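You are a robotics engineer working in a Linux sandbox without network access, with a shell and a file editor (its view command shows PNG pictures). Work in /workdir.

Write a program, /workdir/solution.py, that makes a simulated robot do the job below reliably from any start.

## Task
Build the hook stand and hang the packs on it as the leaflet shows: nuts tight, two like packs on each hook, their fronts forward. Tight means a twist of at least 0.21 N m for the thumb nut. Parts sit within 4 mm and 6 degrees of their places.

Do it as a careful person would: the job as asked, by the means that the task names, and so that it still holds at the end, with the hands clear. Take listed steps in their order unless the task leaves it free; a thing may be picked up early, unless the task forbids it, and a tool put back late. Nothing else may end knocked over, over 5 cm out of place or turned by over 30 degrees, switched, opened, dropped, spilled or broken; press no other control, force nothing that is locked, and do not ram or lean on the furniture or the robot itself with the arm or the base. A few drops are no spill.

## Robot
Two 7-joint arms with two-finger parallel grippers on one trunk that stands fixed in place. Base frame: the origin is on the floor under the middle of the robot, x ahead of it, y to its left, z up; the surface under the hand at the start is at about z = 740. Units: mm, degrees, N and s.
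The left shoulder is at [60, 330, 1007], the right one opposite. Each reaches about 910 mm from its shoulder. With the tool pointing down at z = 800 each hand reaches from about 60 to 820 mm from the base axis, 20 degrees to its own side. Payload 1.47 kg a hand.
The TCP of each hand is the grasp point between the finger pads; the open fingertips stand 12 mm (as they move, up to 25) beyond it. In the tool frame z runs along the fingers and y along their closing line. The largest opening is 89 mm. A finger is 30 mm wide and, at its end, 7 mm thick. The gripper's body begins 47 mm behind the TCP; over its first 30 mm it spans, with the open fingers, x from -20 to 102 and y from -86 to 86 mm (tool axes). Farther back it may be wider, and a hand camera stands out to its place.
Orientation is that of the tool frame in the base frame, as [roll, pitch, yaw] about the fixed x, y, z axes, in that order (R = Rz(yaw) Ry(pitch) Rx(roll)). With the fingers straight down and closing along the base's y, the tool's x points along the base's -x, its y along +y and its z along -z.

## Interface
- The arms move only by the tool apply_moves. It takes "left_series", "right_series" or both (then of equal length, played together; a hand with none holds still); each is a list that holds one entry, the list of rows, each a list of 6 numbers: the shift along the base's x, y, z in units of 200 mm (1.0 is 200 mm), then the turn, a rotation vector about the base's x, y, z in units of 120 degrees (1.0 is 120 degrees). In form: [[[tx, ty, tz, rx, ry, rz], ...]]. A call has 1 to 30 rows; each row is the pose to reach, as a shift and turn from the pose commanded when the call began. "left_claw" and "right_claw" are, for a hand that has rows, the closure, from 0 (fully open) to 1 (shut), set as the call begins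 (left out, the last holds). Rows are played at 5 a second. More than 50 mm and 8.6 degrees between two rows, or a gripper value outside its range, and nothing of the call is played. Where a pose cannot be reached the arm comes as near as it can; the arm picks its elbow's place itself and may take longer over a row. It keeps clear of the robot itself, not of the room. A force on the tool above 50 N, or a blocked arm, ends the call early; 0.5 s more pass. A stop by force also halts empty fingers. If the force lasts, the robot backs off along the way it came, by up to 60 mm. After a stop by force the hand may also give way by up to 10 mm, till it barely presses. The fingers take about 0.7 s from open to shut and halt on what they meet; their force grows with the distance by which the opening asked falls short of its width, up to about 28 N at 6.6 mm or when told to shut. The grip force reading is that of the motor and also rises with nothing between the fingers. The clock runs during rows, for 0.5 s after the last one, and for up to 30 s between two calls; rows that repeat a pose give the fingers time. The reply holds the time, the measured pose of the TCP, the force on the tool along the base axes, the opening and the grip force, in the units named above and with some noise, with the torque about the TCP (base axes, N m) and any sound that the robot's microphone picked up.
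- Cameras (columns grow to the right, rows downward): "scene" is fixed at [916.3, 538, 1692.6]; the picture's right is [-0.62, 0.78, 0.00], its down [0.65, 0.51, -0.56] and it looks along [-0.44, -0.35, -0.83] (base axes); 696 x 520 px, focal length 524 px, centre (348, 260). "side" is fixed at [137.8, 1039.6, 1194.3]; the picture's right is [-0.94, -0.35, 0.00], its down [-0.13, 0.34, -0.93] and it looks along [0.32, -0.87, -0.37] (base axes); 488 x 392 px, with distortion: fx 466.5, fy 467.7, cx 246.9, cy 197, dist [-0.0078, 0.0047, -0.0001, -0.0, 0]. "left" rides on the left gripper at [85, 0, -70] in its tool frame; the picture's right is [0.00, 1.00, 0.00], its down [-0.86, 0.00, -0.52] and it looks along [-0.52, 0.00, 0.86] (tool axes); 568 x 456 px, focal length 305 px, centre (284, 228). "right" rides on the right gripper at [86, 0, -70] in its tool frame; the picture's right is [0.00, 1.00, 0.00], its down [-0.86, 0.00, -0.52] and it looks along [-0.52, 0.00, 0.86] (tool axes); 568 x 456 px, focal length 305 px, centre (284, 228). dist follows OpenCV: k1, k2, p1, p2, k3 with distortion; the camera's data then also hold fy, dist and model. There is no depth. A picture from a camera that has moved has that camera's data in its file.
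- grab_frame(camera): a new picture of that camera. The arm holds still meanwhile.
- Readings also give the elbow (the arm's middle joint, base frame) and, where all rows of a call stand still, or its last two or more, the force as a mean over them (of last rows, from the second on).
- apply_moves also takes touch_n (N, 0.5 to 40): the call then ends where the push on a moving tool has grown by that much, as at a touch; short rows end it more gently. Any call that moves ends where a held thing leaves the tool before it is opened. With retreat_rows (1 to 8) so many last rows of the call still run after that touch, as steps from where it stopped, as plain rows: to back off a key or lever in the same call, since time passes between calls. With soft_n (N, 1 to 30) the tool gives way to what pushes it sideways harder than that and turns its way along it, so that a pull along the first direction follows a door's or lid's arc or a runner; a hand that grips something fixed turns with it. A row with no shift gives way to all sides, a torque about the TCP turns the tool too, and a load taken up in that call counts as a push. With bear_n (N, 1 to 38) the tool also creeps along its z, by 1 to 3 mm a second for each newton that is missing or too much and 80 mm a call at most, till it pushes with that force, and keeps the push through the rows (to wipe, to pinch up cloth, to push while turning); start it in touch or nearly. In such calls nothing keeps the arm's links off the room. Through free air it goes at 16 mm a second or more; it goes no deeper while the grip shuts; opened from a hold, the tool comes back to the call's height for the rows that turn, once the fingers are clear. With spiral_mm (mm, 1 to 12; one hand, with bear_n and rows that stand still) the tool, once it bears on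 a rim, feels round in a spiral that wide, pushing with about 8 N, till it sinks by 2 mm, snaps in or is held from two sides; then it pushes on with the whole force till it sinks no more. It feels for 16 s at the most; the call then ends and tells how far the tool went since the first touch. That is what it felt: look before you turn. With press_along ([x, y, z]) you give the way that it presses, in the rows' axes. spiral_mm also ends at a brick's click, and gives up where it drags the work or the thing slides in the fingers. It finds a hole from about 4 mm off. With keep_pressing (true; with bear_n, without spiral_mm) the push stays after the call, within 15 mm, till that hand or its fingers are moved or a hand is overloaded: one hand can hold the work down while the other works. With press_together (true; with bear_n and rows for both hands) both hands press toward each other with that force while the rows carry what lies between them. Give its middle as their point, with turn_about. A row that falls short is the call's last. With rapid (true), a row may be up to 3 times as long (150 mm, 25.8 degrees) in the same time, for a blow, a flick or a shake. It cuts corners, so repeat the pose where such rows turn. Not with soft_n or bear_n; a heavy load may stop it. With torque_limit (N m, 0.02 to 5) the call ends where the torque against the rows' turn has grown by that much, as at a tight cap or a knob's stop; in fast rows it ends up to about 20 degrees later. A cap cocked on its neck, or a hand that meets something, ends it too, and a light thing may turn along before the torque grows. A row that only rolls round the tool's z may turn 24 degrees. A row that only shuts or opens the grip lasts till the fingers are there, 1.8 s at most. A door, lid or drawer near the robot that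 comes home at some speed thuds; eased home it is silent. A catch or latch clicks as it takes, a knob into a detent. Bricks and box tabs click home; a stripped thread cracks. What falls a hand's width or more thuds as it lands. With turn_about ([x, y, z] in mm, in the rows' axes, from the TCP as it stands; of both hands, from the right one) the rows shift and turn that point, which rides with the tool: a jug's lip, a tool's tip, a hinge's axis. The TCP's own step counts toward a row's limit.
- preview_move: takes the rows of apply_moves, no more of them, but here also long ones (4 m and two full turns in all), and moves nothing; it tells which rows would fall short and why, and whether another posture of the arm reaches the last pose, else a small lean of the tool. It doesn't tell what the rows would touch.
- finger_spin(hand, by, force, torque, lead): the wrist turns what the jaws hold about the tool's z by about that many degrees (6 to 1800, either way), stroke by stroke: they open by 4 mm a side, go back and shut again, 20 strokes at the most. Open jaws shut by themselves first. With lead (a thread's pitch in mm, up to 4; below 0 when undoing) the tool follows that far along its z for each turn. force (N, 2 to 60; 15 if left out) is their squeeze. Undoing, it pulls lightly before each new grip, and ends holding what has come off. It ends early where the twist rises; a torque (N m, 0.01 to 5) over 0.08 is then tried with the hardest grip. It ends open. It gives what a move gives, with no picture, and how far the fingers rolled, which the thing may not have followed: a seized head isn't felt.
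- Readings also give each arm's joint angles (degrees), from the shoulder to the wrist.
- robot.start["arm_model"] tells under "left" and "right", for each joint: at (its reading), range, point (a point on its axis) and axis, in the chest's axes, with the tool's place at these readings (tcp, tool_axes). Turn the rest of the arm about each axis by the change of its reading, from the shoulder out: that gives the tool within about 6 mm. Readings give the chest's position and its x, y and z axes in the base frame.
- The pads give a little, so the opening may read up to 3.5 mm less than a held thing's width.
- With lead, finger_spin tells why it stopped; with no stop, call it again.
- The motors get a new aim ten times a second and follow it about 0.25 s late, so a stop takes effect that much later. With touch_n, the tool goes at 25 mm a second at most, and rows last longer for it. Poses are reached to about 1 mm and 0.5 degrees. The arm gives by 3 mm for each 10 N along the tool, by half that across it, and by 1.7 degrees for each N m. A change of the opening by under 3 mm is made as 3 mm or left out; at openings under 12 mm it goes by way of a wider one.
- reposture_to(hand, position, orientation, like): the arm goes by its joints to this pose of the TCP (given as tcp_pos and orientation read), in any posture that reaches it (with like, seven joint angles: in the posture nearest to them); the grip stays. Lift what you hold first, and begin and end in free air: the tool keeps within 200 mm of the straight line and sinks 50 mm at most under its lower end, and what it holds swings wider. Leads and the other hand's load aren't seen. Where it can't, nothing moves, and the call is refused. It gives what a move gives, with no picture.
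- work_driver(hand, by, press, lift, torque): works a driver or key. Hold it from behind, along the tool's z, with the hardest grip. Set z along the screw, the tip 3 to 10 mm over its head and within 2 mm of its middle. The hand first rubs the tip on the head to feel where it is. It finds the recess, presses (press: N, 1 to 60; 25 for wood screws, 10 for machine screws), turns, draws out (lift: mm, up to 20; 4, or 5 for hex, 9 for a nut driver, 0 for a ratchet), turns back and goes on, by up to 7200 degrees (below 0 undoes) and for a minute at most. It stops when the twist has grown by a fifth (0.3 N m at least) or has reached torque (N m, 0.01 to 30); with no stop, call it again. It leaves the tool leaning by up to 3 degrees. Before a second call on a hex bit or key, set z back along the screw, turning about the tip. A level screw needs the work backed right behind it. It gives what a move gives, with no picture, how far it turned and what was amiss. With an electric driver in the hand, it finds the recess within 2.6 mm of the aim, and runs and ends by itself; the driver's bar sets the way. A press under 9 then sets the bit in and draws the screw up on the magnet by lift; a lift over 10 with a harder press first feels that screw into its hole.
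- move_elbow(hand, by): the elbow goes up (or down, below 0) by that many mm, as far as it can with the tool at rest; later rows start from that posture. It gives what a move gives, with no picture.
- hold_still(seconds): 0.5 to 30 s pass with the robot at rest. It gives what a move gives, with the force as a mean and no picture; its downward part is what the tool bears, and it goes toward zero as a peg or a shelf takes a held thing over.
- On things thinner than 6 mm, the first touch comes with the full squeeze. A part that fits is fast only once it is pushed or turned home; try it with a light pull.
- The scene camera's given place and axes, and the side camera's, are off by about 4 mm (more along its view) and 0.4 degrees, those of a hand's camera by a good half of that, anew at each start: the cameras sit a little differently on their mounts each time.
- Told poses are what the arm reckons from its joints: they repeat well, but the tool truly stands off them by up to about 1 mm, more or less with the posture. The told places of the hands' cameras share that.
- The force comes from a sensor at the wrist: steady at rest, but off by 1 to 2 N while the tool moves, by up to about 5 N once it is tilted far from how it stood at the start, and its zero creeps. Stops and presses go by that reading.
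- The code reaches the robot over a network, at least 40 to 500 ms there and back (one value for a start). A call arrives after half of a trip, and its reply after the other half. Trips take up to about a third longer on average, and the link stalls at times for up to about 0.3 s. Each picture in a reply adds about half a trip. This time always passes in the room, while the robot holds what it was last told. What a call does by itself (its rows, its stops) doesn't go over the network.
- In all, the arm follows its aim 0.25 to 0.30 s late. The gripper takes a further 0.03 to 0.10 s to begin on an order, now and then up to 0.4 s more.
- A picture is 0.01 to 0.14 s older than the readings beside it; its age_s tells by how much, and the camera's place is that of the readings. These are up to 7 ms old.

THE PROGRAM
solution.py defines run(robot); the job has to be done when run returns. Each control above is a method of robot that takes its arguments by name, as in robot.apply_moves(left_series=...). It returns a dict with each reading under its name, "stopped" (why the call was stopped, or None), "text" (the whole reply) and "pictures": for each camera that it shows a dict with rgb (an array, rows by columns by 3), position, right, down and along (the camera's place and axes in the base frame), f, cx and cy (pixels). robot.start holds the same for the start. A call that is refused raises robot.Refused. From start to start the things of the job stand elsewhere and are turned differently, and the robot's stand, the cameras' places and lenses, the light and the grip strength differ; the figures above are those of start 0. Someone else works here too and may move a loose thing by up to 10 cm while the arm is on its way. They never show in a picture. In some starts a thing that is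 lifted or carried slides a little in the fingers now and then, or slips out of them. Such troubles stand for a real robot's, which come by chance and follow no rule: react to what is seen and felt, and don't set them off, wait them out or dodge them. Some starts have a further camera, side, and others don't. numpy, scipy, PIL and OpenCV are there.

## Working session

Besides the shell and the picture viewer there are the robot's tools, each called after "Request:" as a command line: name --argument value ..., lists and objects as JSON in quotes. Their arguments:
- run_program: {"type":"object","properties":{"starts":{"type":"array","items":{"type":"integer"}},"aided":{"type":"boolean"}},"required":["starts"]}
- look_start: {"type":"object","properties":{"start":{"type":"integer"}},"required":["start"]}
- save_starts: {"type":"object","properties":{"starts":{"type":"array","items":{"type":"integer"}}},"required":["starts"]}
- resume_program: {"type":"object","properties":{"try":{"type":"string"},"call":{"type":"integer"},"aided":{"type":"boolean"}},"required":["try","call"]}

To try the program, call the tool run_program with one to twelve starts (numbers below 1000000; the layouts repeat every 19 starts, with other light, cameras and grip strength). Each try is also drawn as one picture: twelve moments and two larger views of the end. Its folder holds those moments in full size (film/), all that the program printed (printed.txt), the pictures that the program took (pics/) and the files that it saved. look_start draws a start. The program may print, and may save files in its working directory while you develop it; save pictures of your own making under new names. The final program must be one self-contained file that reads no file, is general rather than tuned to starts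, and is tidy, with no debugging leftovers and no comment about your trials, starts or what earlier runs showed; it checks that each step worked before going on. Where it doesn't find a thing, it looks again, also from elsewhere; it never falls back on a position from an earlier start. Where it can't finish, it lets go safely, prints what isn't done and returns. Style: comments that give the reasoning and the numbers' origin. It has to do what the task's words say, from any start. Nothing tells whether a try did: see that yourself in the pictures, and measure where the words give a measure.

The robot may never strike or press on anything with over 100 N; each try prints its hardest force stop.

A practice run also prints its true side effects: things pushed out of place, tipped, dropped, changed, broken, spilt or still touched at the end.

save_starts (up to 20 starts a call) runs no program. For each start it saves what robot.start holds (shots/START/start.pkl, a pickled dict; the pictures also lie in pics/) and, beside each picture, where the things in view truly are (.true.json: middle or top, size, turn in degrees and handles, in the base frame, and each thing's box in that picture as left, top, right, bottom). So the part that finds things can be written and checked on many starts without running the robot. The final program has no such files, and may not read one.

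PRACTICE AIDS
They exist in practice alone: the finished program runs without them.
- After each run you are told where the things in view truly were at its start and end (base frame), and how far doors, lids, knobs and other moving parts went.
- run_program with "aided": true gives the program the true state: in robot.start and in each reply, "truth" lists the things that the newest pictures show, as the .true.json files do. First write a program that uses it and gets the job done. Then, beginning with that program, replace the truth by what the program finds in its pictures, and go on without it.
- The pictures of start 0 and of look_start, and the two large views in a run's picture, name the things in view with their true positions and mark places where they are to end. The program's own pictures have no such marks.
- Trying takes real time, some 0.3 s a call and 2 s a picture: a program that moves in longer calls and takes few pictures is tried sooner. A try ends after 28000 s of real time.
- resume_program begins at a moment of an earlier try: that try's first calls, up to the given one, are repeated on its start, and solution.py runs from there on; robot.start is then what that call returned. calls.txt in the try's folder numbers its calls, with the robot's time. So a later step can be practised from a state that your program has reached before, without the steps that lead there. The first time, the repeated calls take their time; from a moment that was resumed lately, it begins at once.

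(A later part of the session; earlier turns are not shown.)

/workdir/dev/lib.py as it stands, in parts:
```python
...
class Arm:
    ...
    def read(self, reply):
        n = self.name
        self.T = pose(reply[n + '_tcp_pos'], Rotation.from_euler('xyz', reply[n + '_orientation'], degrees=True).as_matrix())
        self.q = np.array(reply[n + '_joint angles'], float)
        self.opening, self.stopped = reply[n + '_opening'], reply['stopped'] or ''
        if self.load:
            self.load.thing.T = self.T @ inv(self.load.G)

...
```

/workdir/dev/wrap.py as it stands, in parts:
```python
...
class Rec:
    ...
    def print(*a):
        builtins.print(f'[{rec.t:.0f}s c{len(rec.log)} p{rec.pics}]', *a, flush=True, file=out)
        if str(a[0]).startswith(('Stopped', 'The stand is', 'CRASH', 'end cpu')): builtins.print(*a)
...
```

View /workdir/runs/032_start430/film.png

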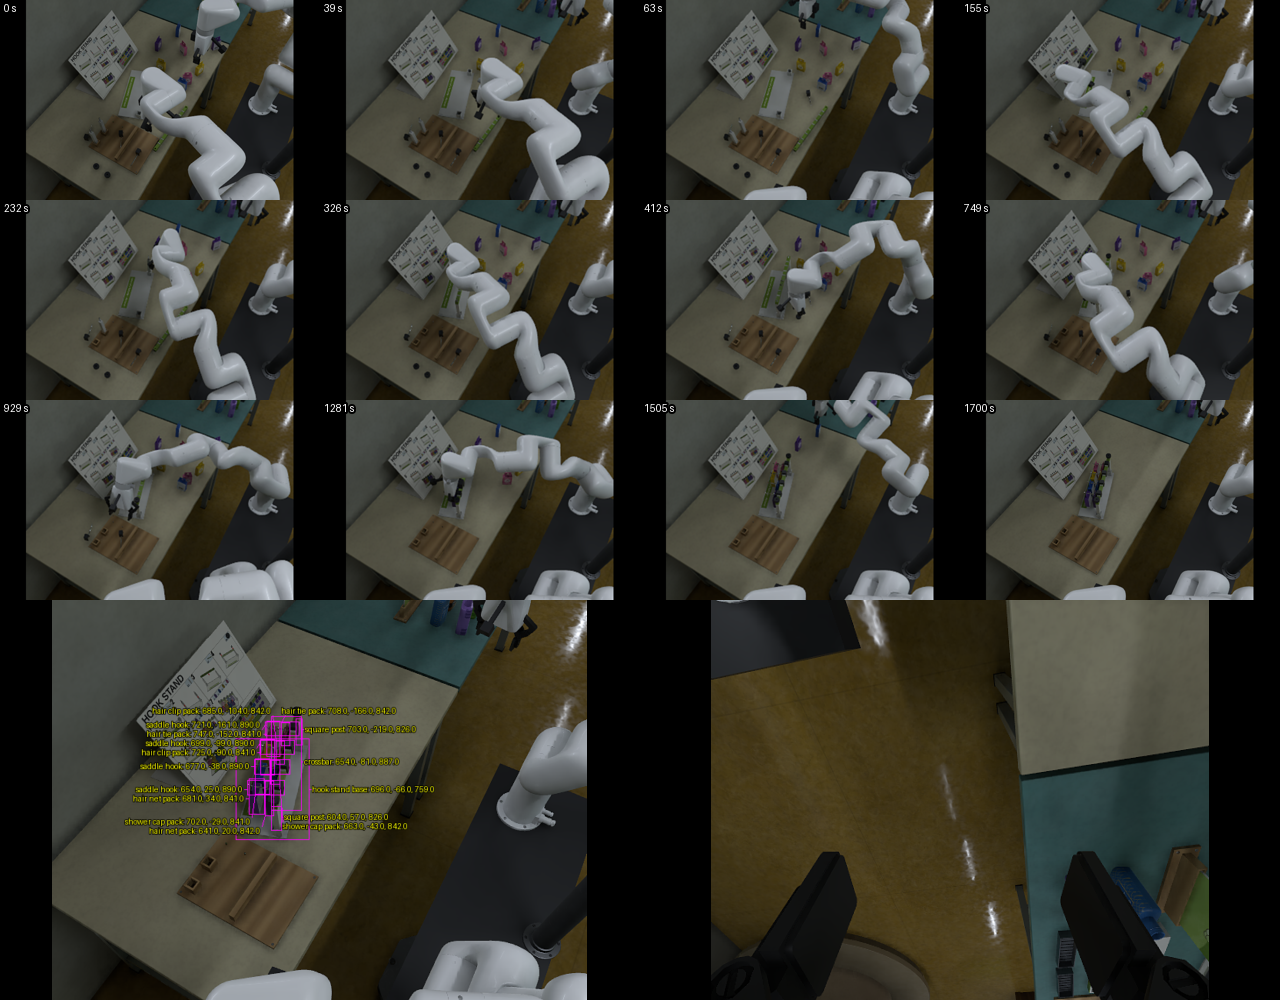

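View /workdir/runs/032_start413/film.png

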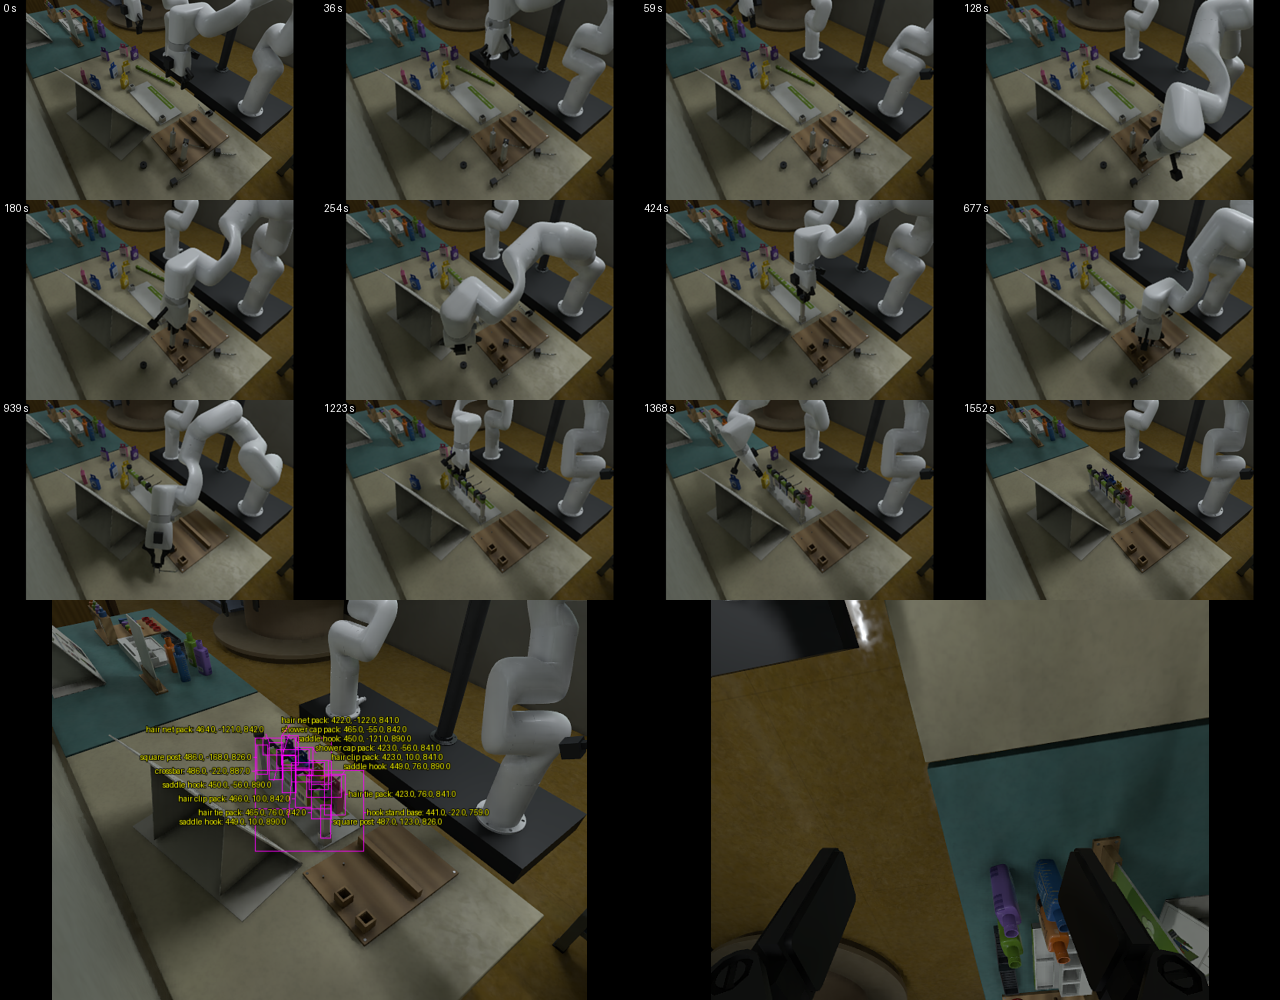

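```bash
cd /workdir; cmp solution.py runs/032_start430/solution.py && echo same; grep -n -B12 -A14 "finger_spin(" solution.py | cut -c1-190 | head -90; grep -n -B22 -A4 "met something" solution.py | cut -c1-190; cat runs/032_*/printed.txt | grep Setback | sort | uniq -c | sort -rn; grep -l "slipped out" runs/032_*/printed.txt | wc -l
```

```text
same
2024-            raise Trouble('an arm cannot leave its first posture')
2025-
2026-    def park(self):
2027-        if self.active:
2028-            self.go(self.active, self.active.parking, OPEN)
2029-            self.active = None
2030-
2031-    def go(self, arm, goal, opening=None):
2032-        if arm is not self.active:
2033-            self.park()
2034-            self.active = arm
2035-        if arm.joints.solve(goal, 4) is None:
2036-            raise Trouble(f'the {arm.name} arm does not reach there')
2037-        # The fingers are set before the way is planned, or else at its end.
2038-        if opening is not None and self.world.swing_room(arm.opening, opening, arm.aim) > 6:
2039-            arm.open_to(opening)
2040-        for attempt in range(3):
2041-            rows = Router(self.world, arm, goal).rows()
2042-            if rows and arm.follow(rows):
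2043-                break
2044-            if rows and arm.stopped:
2045-                self.recoil(arm)
2046:                raise Trouble(f'the {arm.name} arm met something on its way')
2047-            if attempt == 2 or (attempt == 1 and not rows):
2048-                raise Trouble(f'the {arm.name} arm finds no way')
2049-            if attempt == 1 or not rows:
2050-                self.unwind(arm)
      5 Setback: the nut slipped out of the fingers.
      4 Setback: the pink pack slipped out of the fingers.
      3 Setback: the purple pack slipped out of the fingers.
      3 Setback: the hook slipped out of the fingers.
      2 Setback: the yellow pack slipped out of the fingers.
      1 Setback: the nut or a neighbour has moved.
      1 Setback: the nut has to be sought.
      1 Setback: the left arm met something on its way.
      1 Setback: the left arm finds no way.
      1 Setback: the hook or a neighbour has moved.
      1 Setback: the hook has to be sought.
      1 Setback: the fingers did not get hold of the nut.
      1 Setback: the blue pack slipped out of the fingers.
      1 Setback: the bar slipped out of the fingers.
7
```

```bash
cd /workdir; awk '$2>830 && $2<1000' runs/032_start413/calls.txt | cut -c1-100 | paste - - - | column -t | cut -c1-200 | head -50; ls runs/032_start413/film; ls runs/032_start413/pics | awk -F_ '$1>=320 && $1<=420' | grep png | tr '\n' ' '
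```

```text
00_0s.png
01_36s.png
02_59s.png
03_128s.png
04_180s.png
05_254s.png
06_424s.png
07_677s.png
08_939s.png
09_1223s.png
10_1368s.png
11_1552s.png
323_left.png 332_left.png 335_left.png 338_left.png 342_left.png 346_left.png 353_left.png 362_left.png 365_left.png 370_left.png 376_left.png 384_left.png 387_left.png 391_left.png 417_left.png 420_left.png bash: column: command not found
```

```bash
cd /workdir; grep -n "finger_spin" solution.py; n=$(grep -n "finger_spin" solution.py | head -1 | cut -d: -f1); sed -n "$((n-22)),$((n+22))p" solution.py | cut -c1-190; echo ------; grep -n -A32 "def follow" solution.py | cut -c1-190;  grep -n -A16 "def recoil" solution.py | cut -c1-190; awk '$1>=376 && $1<=440' runs/032_start413/calls.txt | paste - - - | cut -c1-160
```

```text
2515:            arm.call('finger_spin', by=1800, lead=1.0, torque=TIGHT)

    def let_go(self, leg):
        arm, thing = leg.arm, leg.thing
        # The bent arm would spring forward as the fingers open, so the push is eased first.
        if apart(arm.aim, arm.T)[0] > 1.5:
            arm.move(between(arm.T, arm.aim, 0.25))
        for hook in leg.goal.mates if thing.shape is PACK else ():
            hook.thing.T = sagged(hook.thing.T)
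        arm.load, thing.T = None, leg.goal.poses()[-1]
        if leg.goal.mates:
            thing.slot, thing.placed, leg.goal.thing = leg.goal, False, thing
        if thing.shape is NUT and leg.goal.mates:
            self.tighten(arm, leg.goal)
        else:
            arm.grip(leg.release)
        arm.move(backed(arm.aim, 15), pace=5)
        arm.move(backed(arm.aim, HOVER - 15), pace=20)

    def tighten(self, arm, slot):
        """Runs the nut down its M6 stud (1 mm a turn); one call gets about two and a half of the six turns done."""
        seat = slot.poses()[-1][2, 3]
        for _ in range(6):
            arm.call('finger_spin', by=1800, lead=1.0, torque=TIGHT)
            slot.fast = 'torque asked for' in arm.stopped
            if slot.fast:
                return
            # The fingers ride up on the nut. At this height their tips are on its rim and clear of the bar's ribs.
            arm.move(shifted(arm.aim, (seat + 34 - arm.aim[2, 3]) * EZ), pace=2, touch_n=5)

    def transfer(self, leg):
        arm, thing, start = leg.arm, leg.thing, leg.thing.T
        nudge = thing.slot is leg.goal and thing.shape in (PACK, NUT) and apart(start, leg.goal.poses()[-1])[1] < 60
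        # Each pose counts as a failure till the hand is past it.
        self.failures.append((arm, start @ leg.before @ leg.grip.G))
        self.pick(leg)
        if nudge and thing.shape is NUT:
            # A nut that may be on the thread is never pulled; it is only set on it and turned further.
            arm.move(shifted(arm.aim, leg.goal.poses()[-1][:3, 3] - thing.T[:3, 3]), pace=2.5, touch_n=6)
        elif nudge:
            # A pack that is on its hook already is only lifted off the wire and moved along it.
            arm.move(shifted(arm.aim, (HOLE_R - WIRE_R) * EZ), leg.goal.carried()[-1] @ arm.load.G, pace=2.5, touch_n=6)
        else:
            self.lift(leg)
            self.failures[-1] = arm, leg.goal.poses()[-1] @ leg.after @ leg.grip.G
            self.place(leg)
------
1253:    def follow(self, poses, **options):
1254-        """Plays any number of rows, and one more for the arm to catch up."""
1255-        poses = poses + poses[-1:]
1256-        while poses:
1257-            # Rows are turns from the call's first pose, so a call must stay short of half a turn.
1258-            n = next((i for i, T in enumerate(poses[:30]) if apart(T, self.aim)[1] > 160), 30)
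1259-            if not self.play(poses[:n], **options):
1260-                return False
1261-            poses = poses[n:]
1262-        return True
1263-
1264-    def move(self, *targets, pace=20.0, **options):
1265-        """Goes straight to each target in turn, pace mm a row."""
1266-        return self.follow(line([self.aim, *targets], pace), **options)
1267-
1268-    def grip(self, opening):
1269-        self.play([self.aim] * 2, opening)
1270-
1271-    def open_to(self, opening):
1272-        if abs(opening - self.opening) > 1.5:
1273-            self.grip(opening)
1274-
1275-    def reposture(self, T):
1276-        q = self.joints.solve(T, 0)
1277-        try:
1278-            self.call('reposture_to', position=T[:3, 3].tolist(), **({} if q is None else {'like': q.tolist()}),
1279-                      orientation=Rotation.from_matrix(T[:3, :3]).as_euler('xyz', degrees=True).tolist())
1280-        except Trouble:
1281-            return False
1282-        return apart(self.T, T)[0] < 5
1283-
1284-    def look(self):
1285-        picture = self.ask('grab_frame', camera=self.name)['pictures'][self.name]
2054:    def recoil(self, arm):
2055-        """After a bump nothing is sure to be where it was seen, so the hand leaves upward and all is measured anew."""
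2056-        for thing in self.world.things:
2057-            thing.seen_by = None
2058-        arm.move(shifted(arm.aim, max(SURVEY_Z - arm.aim[2, 3], 0) * EZ), pace=5, touch_n=6)
2059-
2060-    def unwind(self, arm):
2061-        """Rises into free air and takes the usual posture again. A wrist that has flipped over may only get up leaning."""
2062-        radius, bearing, _, roll, *lean = arm.joints.polar(arm.aim, arm.q)
2063-        usual = arm.joints.unpolar(np.r_[450, bearing, 1120, np.clip(roll, -130, 130), 0, 0])
2064-        others = [arm.joints.unpolar(np.r_[r, bearing, 1120, roll, tilt])
2065-                  for tilt, r in itertools.product(((0, -30), lean, (0, -55), (30, -30), (-30, -30)), (radius, 450))]
2066-        goals = (T for T in [usual] + others if arm.joints.solve(T, 0) is not None)
2067-        rows = first_of(Router(self.world, arm, T).rows() for T in goals)
2068-        if rows:
2069-            arm.follow(line([arm.aim, *rows], 25, 4.3))
2070-        if self.world.clearance(arm, arm.aim, arm.opening)[1] > 150:
376 901.1 s apply_moves	377 901.2 s grab_frame	378 901.4 s preview_move
379 906.0 s apply_moves	380 906.1 s grab_frame	381 911.5 s preview_move
382 913.5 s apply_moves	383 913.5 s grab_frame	384 913.8 s preview_move
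385 916.4 s apply_moves	386 916.4 s grab_frame	387 917.9 s preview_move
388 922.2 s apply_moves	389 922.2 s grab_frame	390 922.7 s preview_move
391 925.7 s apply_moves	392 925.8 s grab_frame	393 927.5 s apply_moves
394 927.7 s preview_move	395 931.9 s apply_moves	396 931.9 s grab_frame
397 935.2 s apply_moves	398 937.0 s apply_moves	399 939.5 s apply_moves
400 940.7 s preview_move	401 947.4 s apply_moves	402 950.4 s apply_moves
403 950.4 s grab_frame	404 954.6 s apply_moves	405 955.6 s apply_moves
406 956.8 s apply_moves	407 958.5 s apply_moves	408 959.9 s apply_moves
409 961.5 s apply_moves	410 961.7 s preview_move	411 964.1 s apply_moves
412 964.1 s grab_frame	413 964.4 s preview_move	414 967.4 s apply_moves
415 967.5 s grab_frame	416 969.4 s preview_move	417 974.8 s apply_moves
418 974.9 s preview_move	419 980.1 s apply_moves	420 980.1 s grab_frame
421 980.4 s preview_move	422 983.4 s apply_moves	423 983.5 s grab_frame
424 984.7 s preview_move	425 988.1 s apply_moves	426 988.2 s grab_frame
427 988.4 s preview_move	428 992.1 s apply_moves	429 992.1 s grab_frame
430 995.1 s apply_moves	431 995.1 s preview_move	432 997.0 s apply_moves
433 997.0 s grab_frame	434 1000.3 s apply_moves	435 1002.2 s apply_moves
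436 1004.7 s apply_moves	437 1005.8 s preview_move	438 1012.5 s apply_moves
439 1015.1 s apply_moves	440 1015.1 s grab_frame	
```

```bash
cd /workdir; grep -n "\.fast\|^TIGHT" solution.py | cut -c1-200; cp solution.py /tmp/final_solution.py; printf 'def run(robot):\n    print("STOPPED:", robot.start.get("stopped"))\n    print(robot.start.get("text"))\n' > solution.py
```

```text
1526:        self.fast, self.later = kind != 'nut', []
2294:        thing.placed = slot.pinned or (slot.fast and slot.within(share))
2301:TIGHT = 0.3                      # N m; the task asks for 0.21, and the wrist's reading is not exact
2516:            slot.fast = 'torque asked for' in arm.stopped
2517:            if slot.fast:
```

Request:
resume_program --try "032_start413" --call 401

```text
start 413: the program ran to its end; ended at 947 s after 0 calls; force stops 0; side effects: saddle hook is still touched; picture: runs/033_start413/film.png
truly, at the start (base frame, mm): hook stand base middle [441.0, -22.0, 759.0], turned -90.0 degrees; square post middle [555.0, 350.0, 827.0], turned -90.0 degrees; square post middle [555.0, 280.0, 827.0], turned -90.0 degrees; crossbar middle [304.0, -202.0, 752.0], turned -75.0 degrees; saddle hook middle [263.0, 194.0, 750.0], turned -130.0 degrees; hair tie pack middle [337.0, -532.0, 789.0], turned -51.0 degrees; hair tie pack middle [675.0, -411.0, 789.0], turned -106.0 degrees; saddle hook middle [466.0, 324.0, 764.0], turned -142.0 degrees; hair clip pack middle [429.0, -328.0, 789.0], turned 5.0 degrees; hair clip pack middle [502.0, -225.0, 789.0], turned -150.0 degrees; saddle hook middle [383.0, 431.0, 756.0], turned -133.0 degrees; shower cap pack middle [645.0, -314.0, 789.0], turned 115.0 degrees; shower cap pack middle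 [504.0, -357.0, 789.0], turned 31.0 degrees; saddle hook middle [604.0, 400.0, 756.0], turned -97.0 degrees; hair net pack middle [467.0, -565.0, 789.0], turned -65.0 degrees; hair net pack middle [295.0, -454.0, 789.0], turned -171.0 degrees
truly, at the end (base frame, mm): hook stand base middle [441.0, -22.0, 759.0], turned -90.0 degrees; square post middle [487.0, 123.0, 826.0], turned -93.0 degrees; square post middle [486.0, -168.0, 826.0], turned 177.0 degrees; crossbar middle [487.0, -22.0, 887.0], turned -90.0 degrees; saddle hook middle [483.0, 26.0, 955.0], turned -87.0 degrees; hair tie pack middle [337.0, -532.0, 789.0], turned -51.0 degrees; hair tie pack middle [675.0, -411.0, 789.0], turned -106.0 degrees; saddle hook middle [451.0, 76.0, 892.0], turned -90.0 degrees; hair clip pack middle [429.0, -328.0, 789.0], turned 5.0 degrees; hair clip pack middle [502.0, -225.0, 789.0], turned -150.0 degrees; saddle hook middle [451.0, -56.0, 892.0], turned -90.0 degrees; shower cap pack middle [645.0, -314.0, 789.0], turned 115.0 degrees; shower cap pack middle [504.0, -357.0, 789.0], turned 31.0 degrees; saddle hook middle [451.0, 10.0, 892.0], turned -90.0 degrees; hair net pack middle [467.0, -565.0, 789.0], turned -65.0 degrees; hair net pack middle [295.0, -454.0, 789.0], turned -171.0 degrees
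STOPPED: None
t: 947.4
left_tcp_pos: [505.5, 37.3, 996.1]
left_orientation: [-152.8, -28.6, -109.3]
left_wrist_force: [0.8, 0.3, -0.6]
left_wrist_torque: [-0.09, 0.08, -0.1]
left_opening: 22.8
left_grasp_force: 28.0
left_joint angles: [-35.1, -12.7, 60.9, 129.5, 59.3, 37.2, -116.9]
left_elbow: [54.1, 270.0, 1297.9]
right_tcp_pos: [300.5, -559.8, 1080.0]
right_orientation: [179.9, 0.2, 79.9]
right_wrist_force: [0.1, 0.3, 0.6]
right_wrist_torque: [-0.05, 0.01, 0.0]
right_opening: 88.8
right_grasp_force: 0.0
right_joint angles: [2.5, -36.0, -32.7, 124.4, -18.7, 87.0, -104.0]
right_elbow: [-74.9, -364.1, 1270.1]
left joints allow a turn about the tool's z of: [60.0, -300.0]
chest position: [-0.0, -0.1, 1006.9]
chest axes: [[1.0, 0.0, 0.0], [0.0, 1.0, 0.0], [0.0, 0.0, 1.0]]
hardest press of base, trunk or arm so far: 56 N
stops so far: 1
```

```bash
cd /workdir; cp /tmp/final_solution.py solution.py; cmp solution.py runs/032_start430/solution.py && echo restored
```

```text
restored
```

```bash
cd /workdir; cat dev/wrap.py | head -60; ls runs/031_start399; python3 - <<'E'
import pickle,glob,re
for f in sorted(glob.glob('runs/03[01]_*/rec.pkl')):
    b=open(f,'rb').read()
    h=[int(x) for x in re.findall(rb'hardest press of base, trunk or arm so far: (\d+)',b)]
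    s=[int(x) for x in re.findall(rb'stops so far: (\d+)',b)]
    print(f,max(h,default=None),max(s,default=None))
E
grep -h "stop:" runs/031_*/log.txt | sed 's/.*stop: //' | sed 's/[0-9.]\+/N/g' | sort | uniq -c; grep -il "hardest press" runs/*/log.txt | tail
```

```text
# ==== development wrapper
import builtins, pickle, time, traceback
class Rec:
    def __init__(s, robot):
        s.robot, s.Refused, s.start = robot, robot.Refused, robot.start
        s.log, s.t, s.pics, s.truth = [], 0, 0, robot.start.get('truth')
    def __getattr__(s, name):
        def f(**k):
            try: r = getattr(s.robot, name)(**k)
            except s.Refused as e:
                s.log.append((name, k, 'refused ' + str(e))); print('   refused', name, str(e)[:200]); raise
            q = {a: b for a, b in r.items() if a != 'pictures'}
            q['pictures'] = {c: {a: b for a, b in p.items() if a != 'rgb'} for c, p in (r.get('pictures') or {}).items()}
            s.pics += len(q['pictures']); s.t = r.get('t', s.t); s.truth = r.get('truth', s.truth)
            s.log.append((name, k, q))
            if r.get('stopped') and name != 'grab_frame': print('   stop:', name, r['stopped'][:90])
            return r
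        return f
def save(rec):
    pickle.dump(dict(start={a: b for a, b in rec.start.items() if a != 'pictures'}, log=rec.log), open('rec.pkl', 'wb'))
_run = run
def run(robot):
    global print
    rec = Rec(robot)
    out = open('log.txt', 'w')
    def print(*a):
        builtins.print(f'[{rec.t:.0f}s c{len(rec.log)} p{rec.pics}]', *a, flush=True, file=out)
        if str(a[0]).startswith(('Stopped', 'The stand is', 'CRASH', 'end cpu')): builtins.print(*a)
    tr, cg, ex = Builder.transfer, Builder.check_grip, Scout.examine
    def transfer(self, leg):
        a, b = leg.thing.T @ leg.before @ leg.grip.G, leg.goal.poses()[-1] @ leg.after @ leg.grip.G
        print(f"{leg.arm.name} {leg.thing} {leg.thing.T[:3,3].round()} -> {getattr(leg.goal,'name','spot')} cost {leg.cost:.1f} tilts {angle(a[:3,2],-EZ):.0f} {angle(b[:3,2],-EZ):.0f} G {leg.grip.G[:3,3].round()} cpu {time.process_time():.0f}")
        tr(self, leg)
    def check_grip(self, arm, view, doubt):
        G, n = arm.load.G, rec.pics; ok = cg(self, arm, view, doubt); D = inv(G) @ arm.load.G
        if rec.pics > n: print('   in hand', D[:3, 3].round(1), rotvec(D[:3, :3]).round(1), ok)
        return ok
    def examine(self, arm, thing, then=None):
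        T = thing.T; ex(self, arm, thing, then); d = thing.kind.differ(T, thing.T)
        if d[0] > 3 or (d[1] > 5 and thing.shape is not NUT): print(f'   examine {thing}: moved {d[0]:.1f} mm {d[1]:.0f} deg, up {thing.T[2,:3].round(2)}')
    dr = Builder.drag
    def drag(self, leg):
        print(f"{leg.arm.name} DRAG {leg.thing} {leg.thing.T[:3,3].round()} by {leg.away[0].round()}"); dr(self, leg)
    Builder.drag = drag
    Builder.transfer, Builder.check_grip, Scout.examine = transfer, check_grip, examine
    try: _run(rec)
    except Exception: print('CRASH', traceback.format_exc())
    finally: save(rec)
    print(f'end cpu {time.process_time():.0f}')
calls.txt
film
film.png
log.txt
pics
printed.txt
rec.pkl
solution.py
runs/030_start321/rec.pkl None None
runs/030_start381/rec.pkl None None
runs/030_start382/rec.pkl None None
runs/030_start389/rec.pkl None None
runs/030_start390/rec.pkl 53 3
runs/030_start391/rec.pkl None None
runs/030_start392/rec.pkl None None
runs/030_start393/rec.pkl 51 1
runs/030_start394/rec.pkl None None
runs/030_start395/rec.pkl None None
runs/030_start396/rec.pkl None None
runs/030_start397/rec.pkl None None
runs/031_start399/rec.pkl None None
runs/031_start400/rec.pkl None None
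runs/031_start402/rec.pkl None None
runs/031_start403/rec.pkl None None
runs/031_start404/rec.pkl None None
runs/031_start405/rec.pkl None None
runs/031_start406/rec.pkl None None
runs/031_start407/rec.pkl None None
runs/031_start408/rec.pkl None None
runs/031_start409/rec.pkl None None
runs/031_start411/rec.pkl None None
runs/031_start417/rec.pkl None None
     29 apply_moves stopped in row N (left hand): the force on the tool changed by as much as was asked; the 
      2 apply_moves stopped in row N (left hand): the force on the tool changed by as much as was asked; the c
      2 apply_moves stopped in row N (left hand): the held thing left the tool; the commanded pose is now the
      2 apply_moves stopped in row N (left hand): the held thing left the tool; the commanded pose is now the 
     18 apply_moves stopped in row N (right hand): the force on the tool changed by as much as was asked; the
      5 apply_moves stopped in row N (right hand): the held thing left the tool; the commanded pose is now th
      4 apply_moves stopped in row N (right hand): the held thing left the tool; the commanded pose is now the
     24 finger_spin the twist at the wrist rose to the torque asked for
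```

```bash
cd /workdir; awk '$1>=290 && $1<=376' runs/032_start413/calls.txt | paste - - - - | cut -c1-170; ls runs/032_start413/pics | grep png | awk -F_ '$1>=290 && $1<=425' | tr '\n' ' '; sed -n 1205,1252p solution.py | cut -c1-180; sed -n 2068,2080p solution.py | cut -c1-180
```

```text
290 740.2 s apply_moves	291 740.3 s preview_move	292 741.5 s apply_moves	293 741.5 s grab_frame
294 741.8 s preview_move	295 744.8 s apply_moves	296 744.8 s grab_frame	297 746.2 s preview_move
298 749.2 s apply_moves	299 749.2 s grab_frame	300 749.5 s preview_move	301 753.1 s apply_moves
302 753.1 s grab_frame	303 756.1 s apply_moves	304 756.2 s preview_move	305 758.8 s apply_moves
306 758.9 s grab_frame	307 762.0 s apply_moves	308 763.7 s apply_moves	309 766.2 s apply_moves
310 767.2 s preview_move	311 773.8 s apply_moves	312 775.4 s apply_moves	313 775.5 s grab_frame
314 779.7 s apply_moves	315 780.7 s apply_moves	316 782.0 s apply_moves	317 783.4 s apply_moves
318 784.8 s apply_moves	319 786.2 s apply_moves	320 786.3 s preview_move	321 787.5 s apply_moves
322 787.5 s grab_frame	323 787.8 s preview_move	324 790.8 s apply_moves	325 790.8 s grab_frame
326 801.9 s apply_moves	327 802.0 s preview_move	328 805.2 s apply_moves	329 805.3 s grab_frame
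330 808.5 s apply_moves	331 810.3 s apply_moves	332 812.8 s apply_moves	333 813.5 s preview_move
334 818.3 s apply_moves	335 818.4 s grab_frame	336 822.1 s apply_moves	337 823.3 s apply_moves
338 824.9 s apply_moves	339 826.1 s apply_moves	340 827.6 s apply_moves	341 827.7 s preview_move
342 829.1 s apply_moves	343 829.1 s grab_frame	344 829.4 s preview_move	345 832.0 s apply_moves
346 832.0 s grab_frame	347 838.3 s apply_moves	348 838.5 s preview_move	349 843.5 s apply_moves
350 843.6 s grab_frame	351 846.6 s apply_moves	352 848.4 s apply_moves	353 850.9 s apply_moves
354 851.5 s preview_move	355 858.1 s apply_moves	356 860.7 s apply_moves	357 861.2 s preview_move
358 861.4 s preview_move	359 861.5 s preview_move	360 861.6 s preview_move	361 862.9 s preview_move
362 869.5 s apply_moves	363 876.1 s apply_moves	364 879.5 s apply_moves	365 880.0 s preview_move
366 881.1 s apply_moves	367 887.7 s apply_moves	368 891.9 s apply_moves	369 892.4 s preview_move
370 893.6 s apply_moves	371 895.4 s apply_moves	372 895.5 s preview_move	373 898.3 s apply_moves
374 898.4 s grab_frame	375 898.5 s preview_move	376 901.1 s apply_moves	
294_left.png 303_left.png 306_left.png 309_left.png 312_left.png 317_left.png 323_left.png 332_left.png 335_left.png 338_left.png 342_left.png 346_left.png 353_left.png 362_left.png 365_left.png 370_left.png 376_left.png 384_left.png 387_left.png 391_left.png 417_left.png 420_left.png 423_left.png         try:
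            return getattr(self.robot, tool)(**arguments)
        except self.robot.Refused as refusal:
            raise Trouble(f'the robot refused {tool} ({refusal})') from refusal

    def call(self, tool, **arguments):
        """Any tool that moves this arm by itself."""
        self.read(self.ask(tool, hand=self.name, **arguments))
        self.aim, self.arrivals = self.T.copy(), 0

    def series(self, poses):
        """The poses as rows, in their units of 200 mm and 120 degrees; the turns count on past half a turn."""
        rows, last = [], np.zeros(3)
        for T in poses:
            v = rotvec(T[:3, :3] @ self.aim[:3, :3].T)
            last = min(v, v - 360 * unit(v), key=lambda w: norm(w - last))
            rows.append(np.r_[(T[:3, 3] - self.aim[:3, 3]) / 200, last / 120].tolist())
        return {self.name + '_series': [rows]}

    def gets_through(self, poses):
        picked = np.linspace(len(poses) - 1, 0, min(len(poses), 30)).round().astype(int)[::-1]
        try:
            return 'every row is in reach' in self.ask('preview_move', **self.series([poses[i] for i in picked]))['text']
        except Trouble:
            return False

    def play(self, poses, opening=None, **options):
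        """One call of apply_moves through these poses. Tells whether the last one was reached."""
        if opening is not None:
            options[self.name + '_claw'] = float(np.clip(1 - opening / OPEN, 0, 1))
        self.read(self.ask('apply_moves', **self.series(poses), **options))
        distance, twist = apart(self.T, poses[-1])
        arrived = not self.stopped and distance < 5 and twist < 3
        # Rows count from the commanded pose, which is not told. After a stop it is near the measured one,
        # and from then on the mean of the readings in free air gives it.
        if not arrived or 'bear_n' in options:
            self.aim, self.arrivals = self.T.copy(), 0
        elif 'touch_n' in options or opening is not None:
            self.aim = poses[-1]
        else:
            self.arrivals += 1
            self.aim = between(poses[-1], self.T, max(1 / self.arrivals, 0.25))
        # The pads give by 3.5 mm at the most, so a narrower grip is empty.
        if self.load and ('left the tool' in self.stopped or self.opening < max(self.load.width - 5.5, 0.6)):
            thing, self.load = self.load.thing, None
            raise Dropped(thing)
        return arrived

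        if rows:
            arm.follow(line([arm.aim, *rows], 25, 4.3))
        if self.world.clearance(arm, arm.aim, arm.opening)[1] > 150:
            arm.reposture(usual)

    def look_at(self, arm, thing, distances=CLOSE, count=2, then=None, earlier=()):
        views = list(earlier)
        for i in range(count):
            T = self.world.lookout(arm, thing, distances, views, then if i == count - 1 else None)
            if T is None:
                raise Trouble(f'the {arm.name} arm cannot look at the {thing}')
            self.go(arm, T, None if arm.load else OPEN)
            views.append(arm.look())
```

View /workdir/runs/033_start413/film.png

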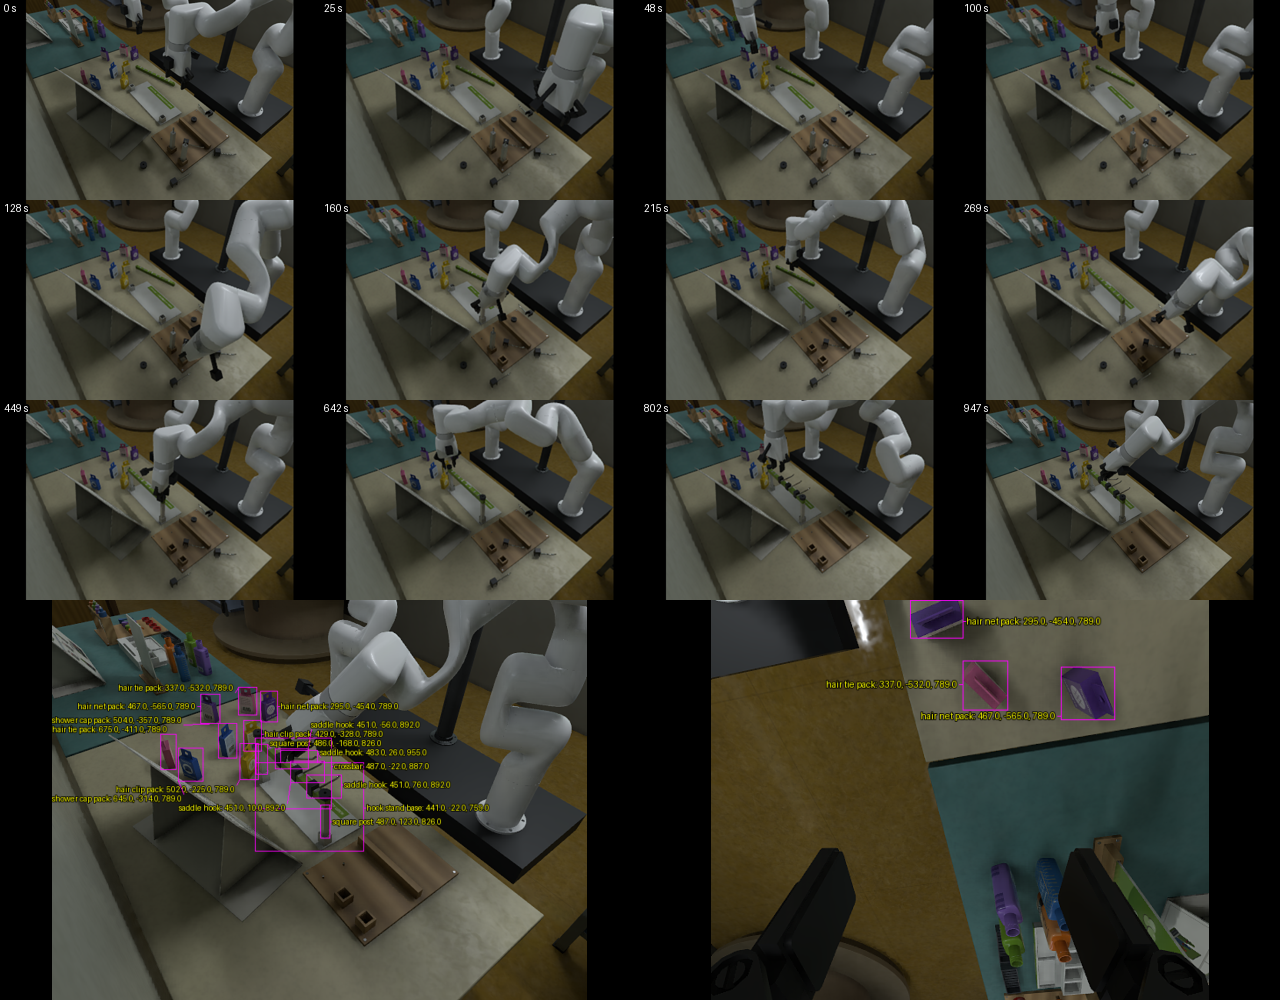

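```bash
cd /workdir; cmp solution.py runs/032_start413/solution.py && echo "final in place"; grep -c "met something" runs/032_*/printed.txt; cat runs/032_*/printed.txt | grep -c "slipped out"; ls runs/033_start413/film runs/033_start413/pics | head -30
```

```text
final in place
runs/032_start410/printed.txt:0
runs/032_start412/printed.txt:0
runs/032_start413/printed.txt:1
runs/032_start414/printed.txt:0
runs/032_start415/printed.txt:0
runs/032_start416/printed.txt:0
runs/032_start418/printed.txt:0
runs/032_start419/printed.txt:0
runs/032_start420/printed.txt:0
runs/032_start425/printed.txt:0
runs/032_start429/printed.txt:0
runs/032_start430/printed.txt:0
19
runs/033_start413/film:
00_0s.png
01_25s.png
02_48s.png
03_100s.png
04_128s.png
05_160s.png
06_215s.png
07_269s.png
08_449s.png
09_642s.png
10_802s.png
11_947s.pngls: cannot access 'runs/033_start413/pics': No such file or directory
```

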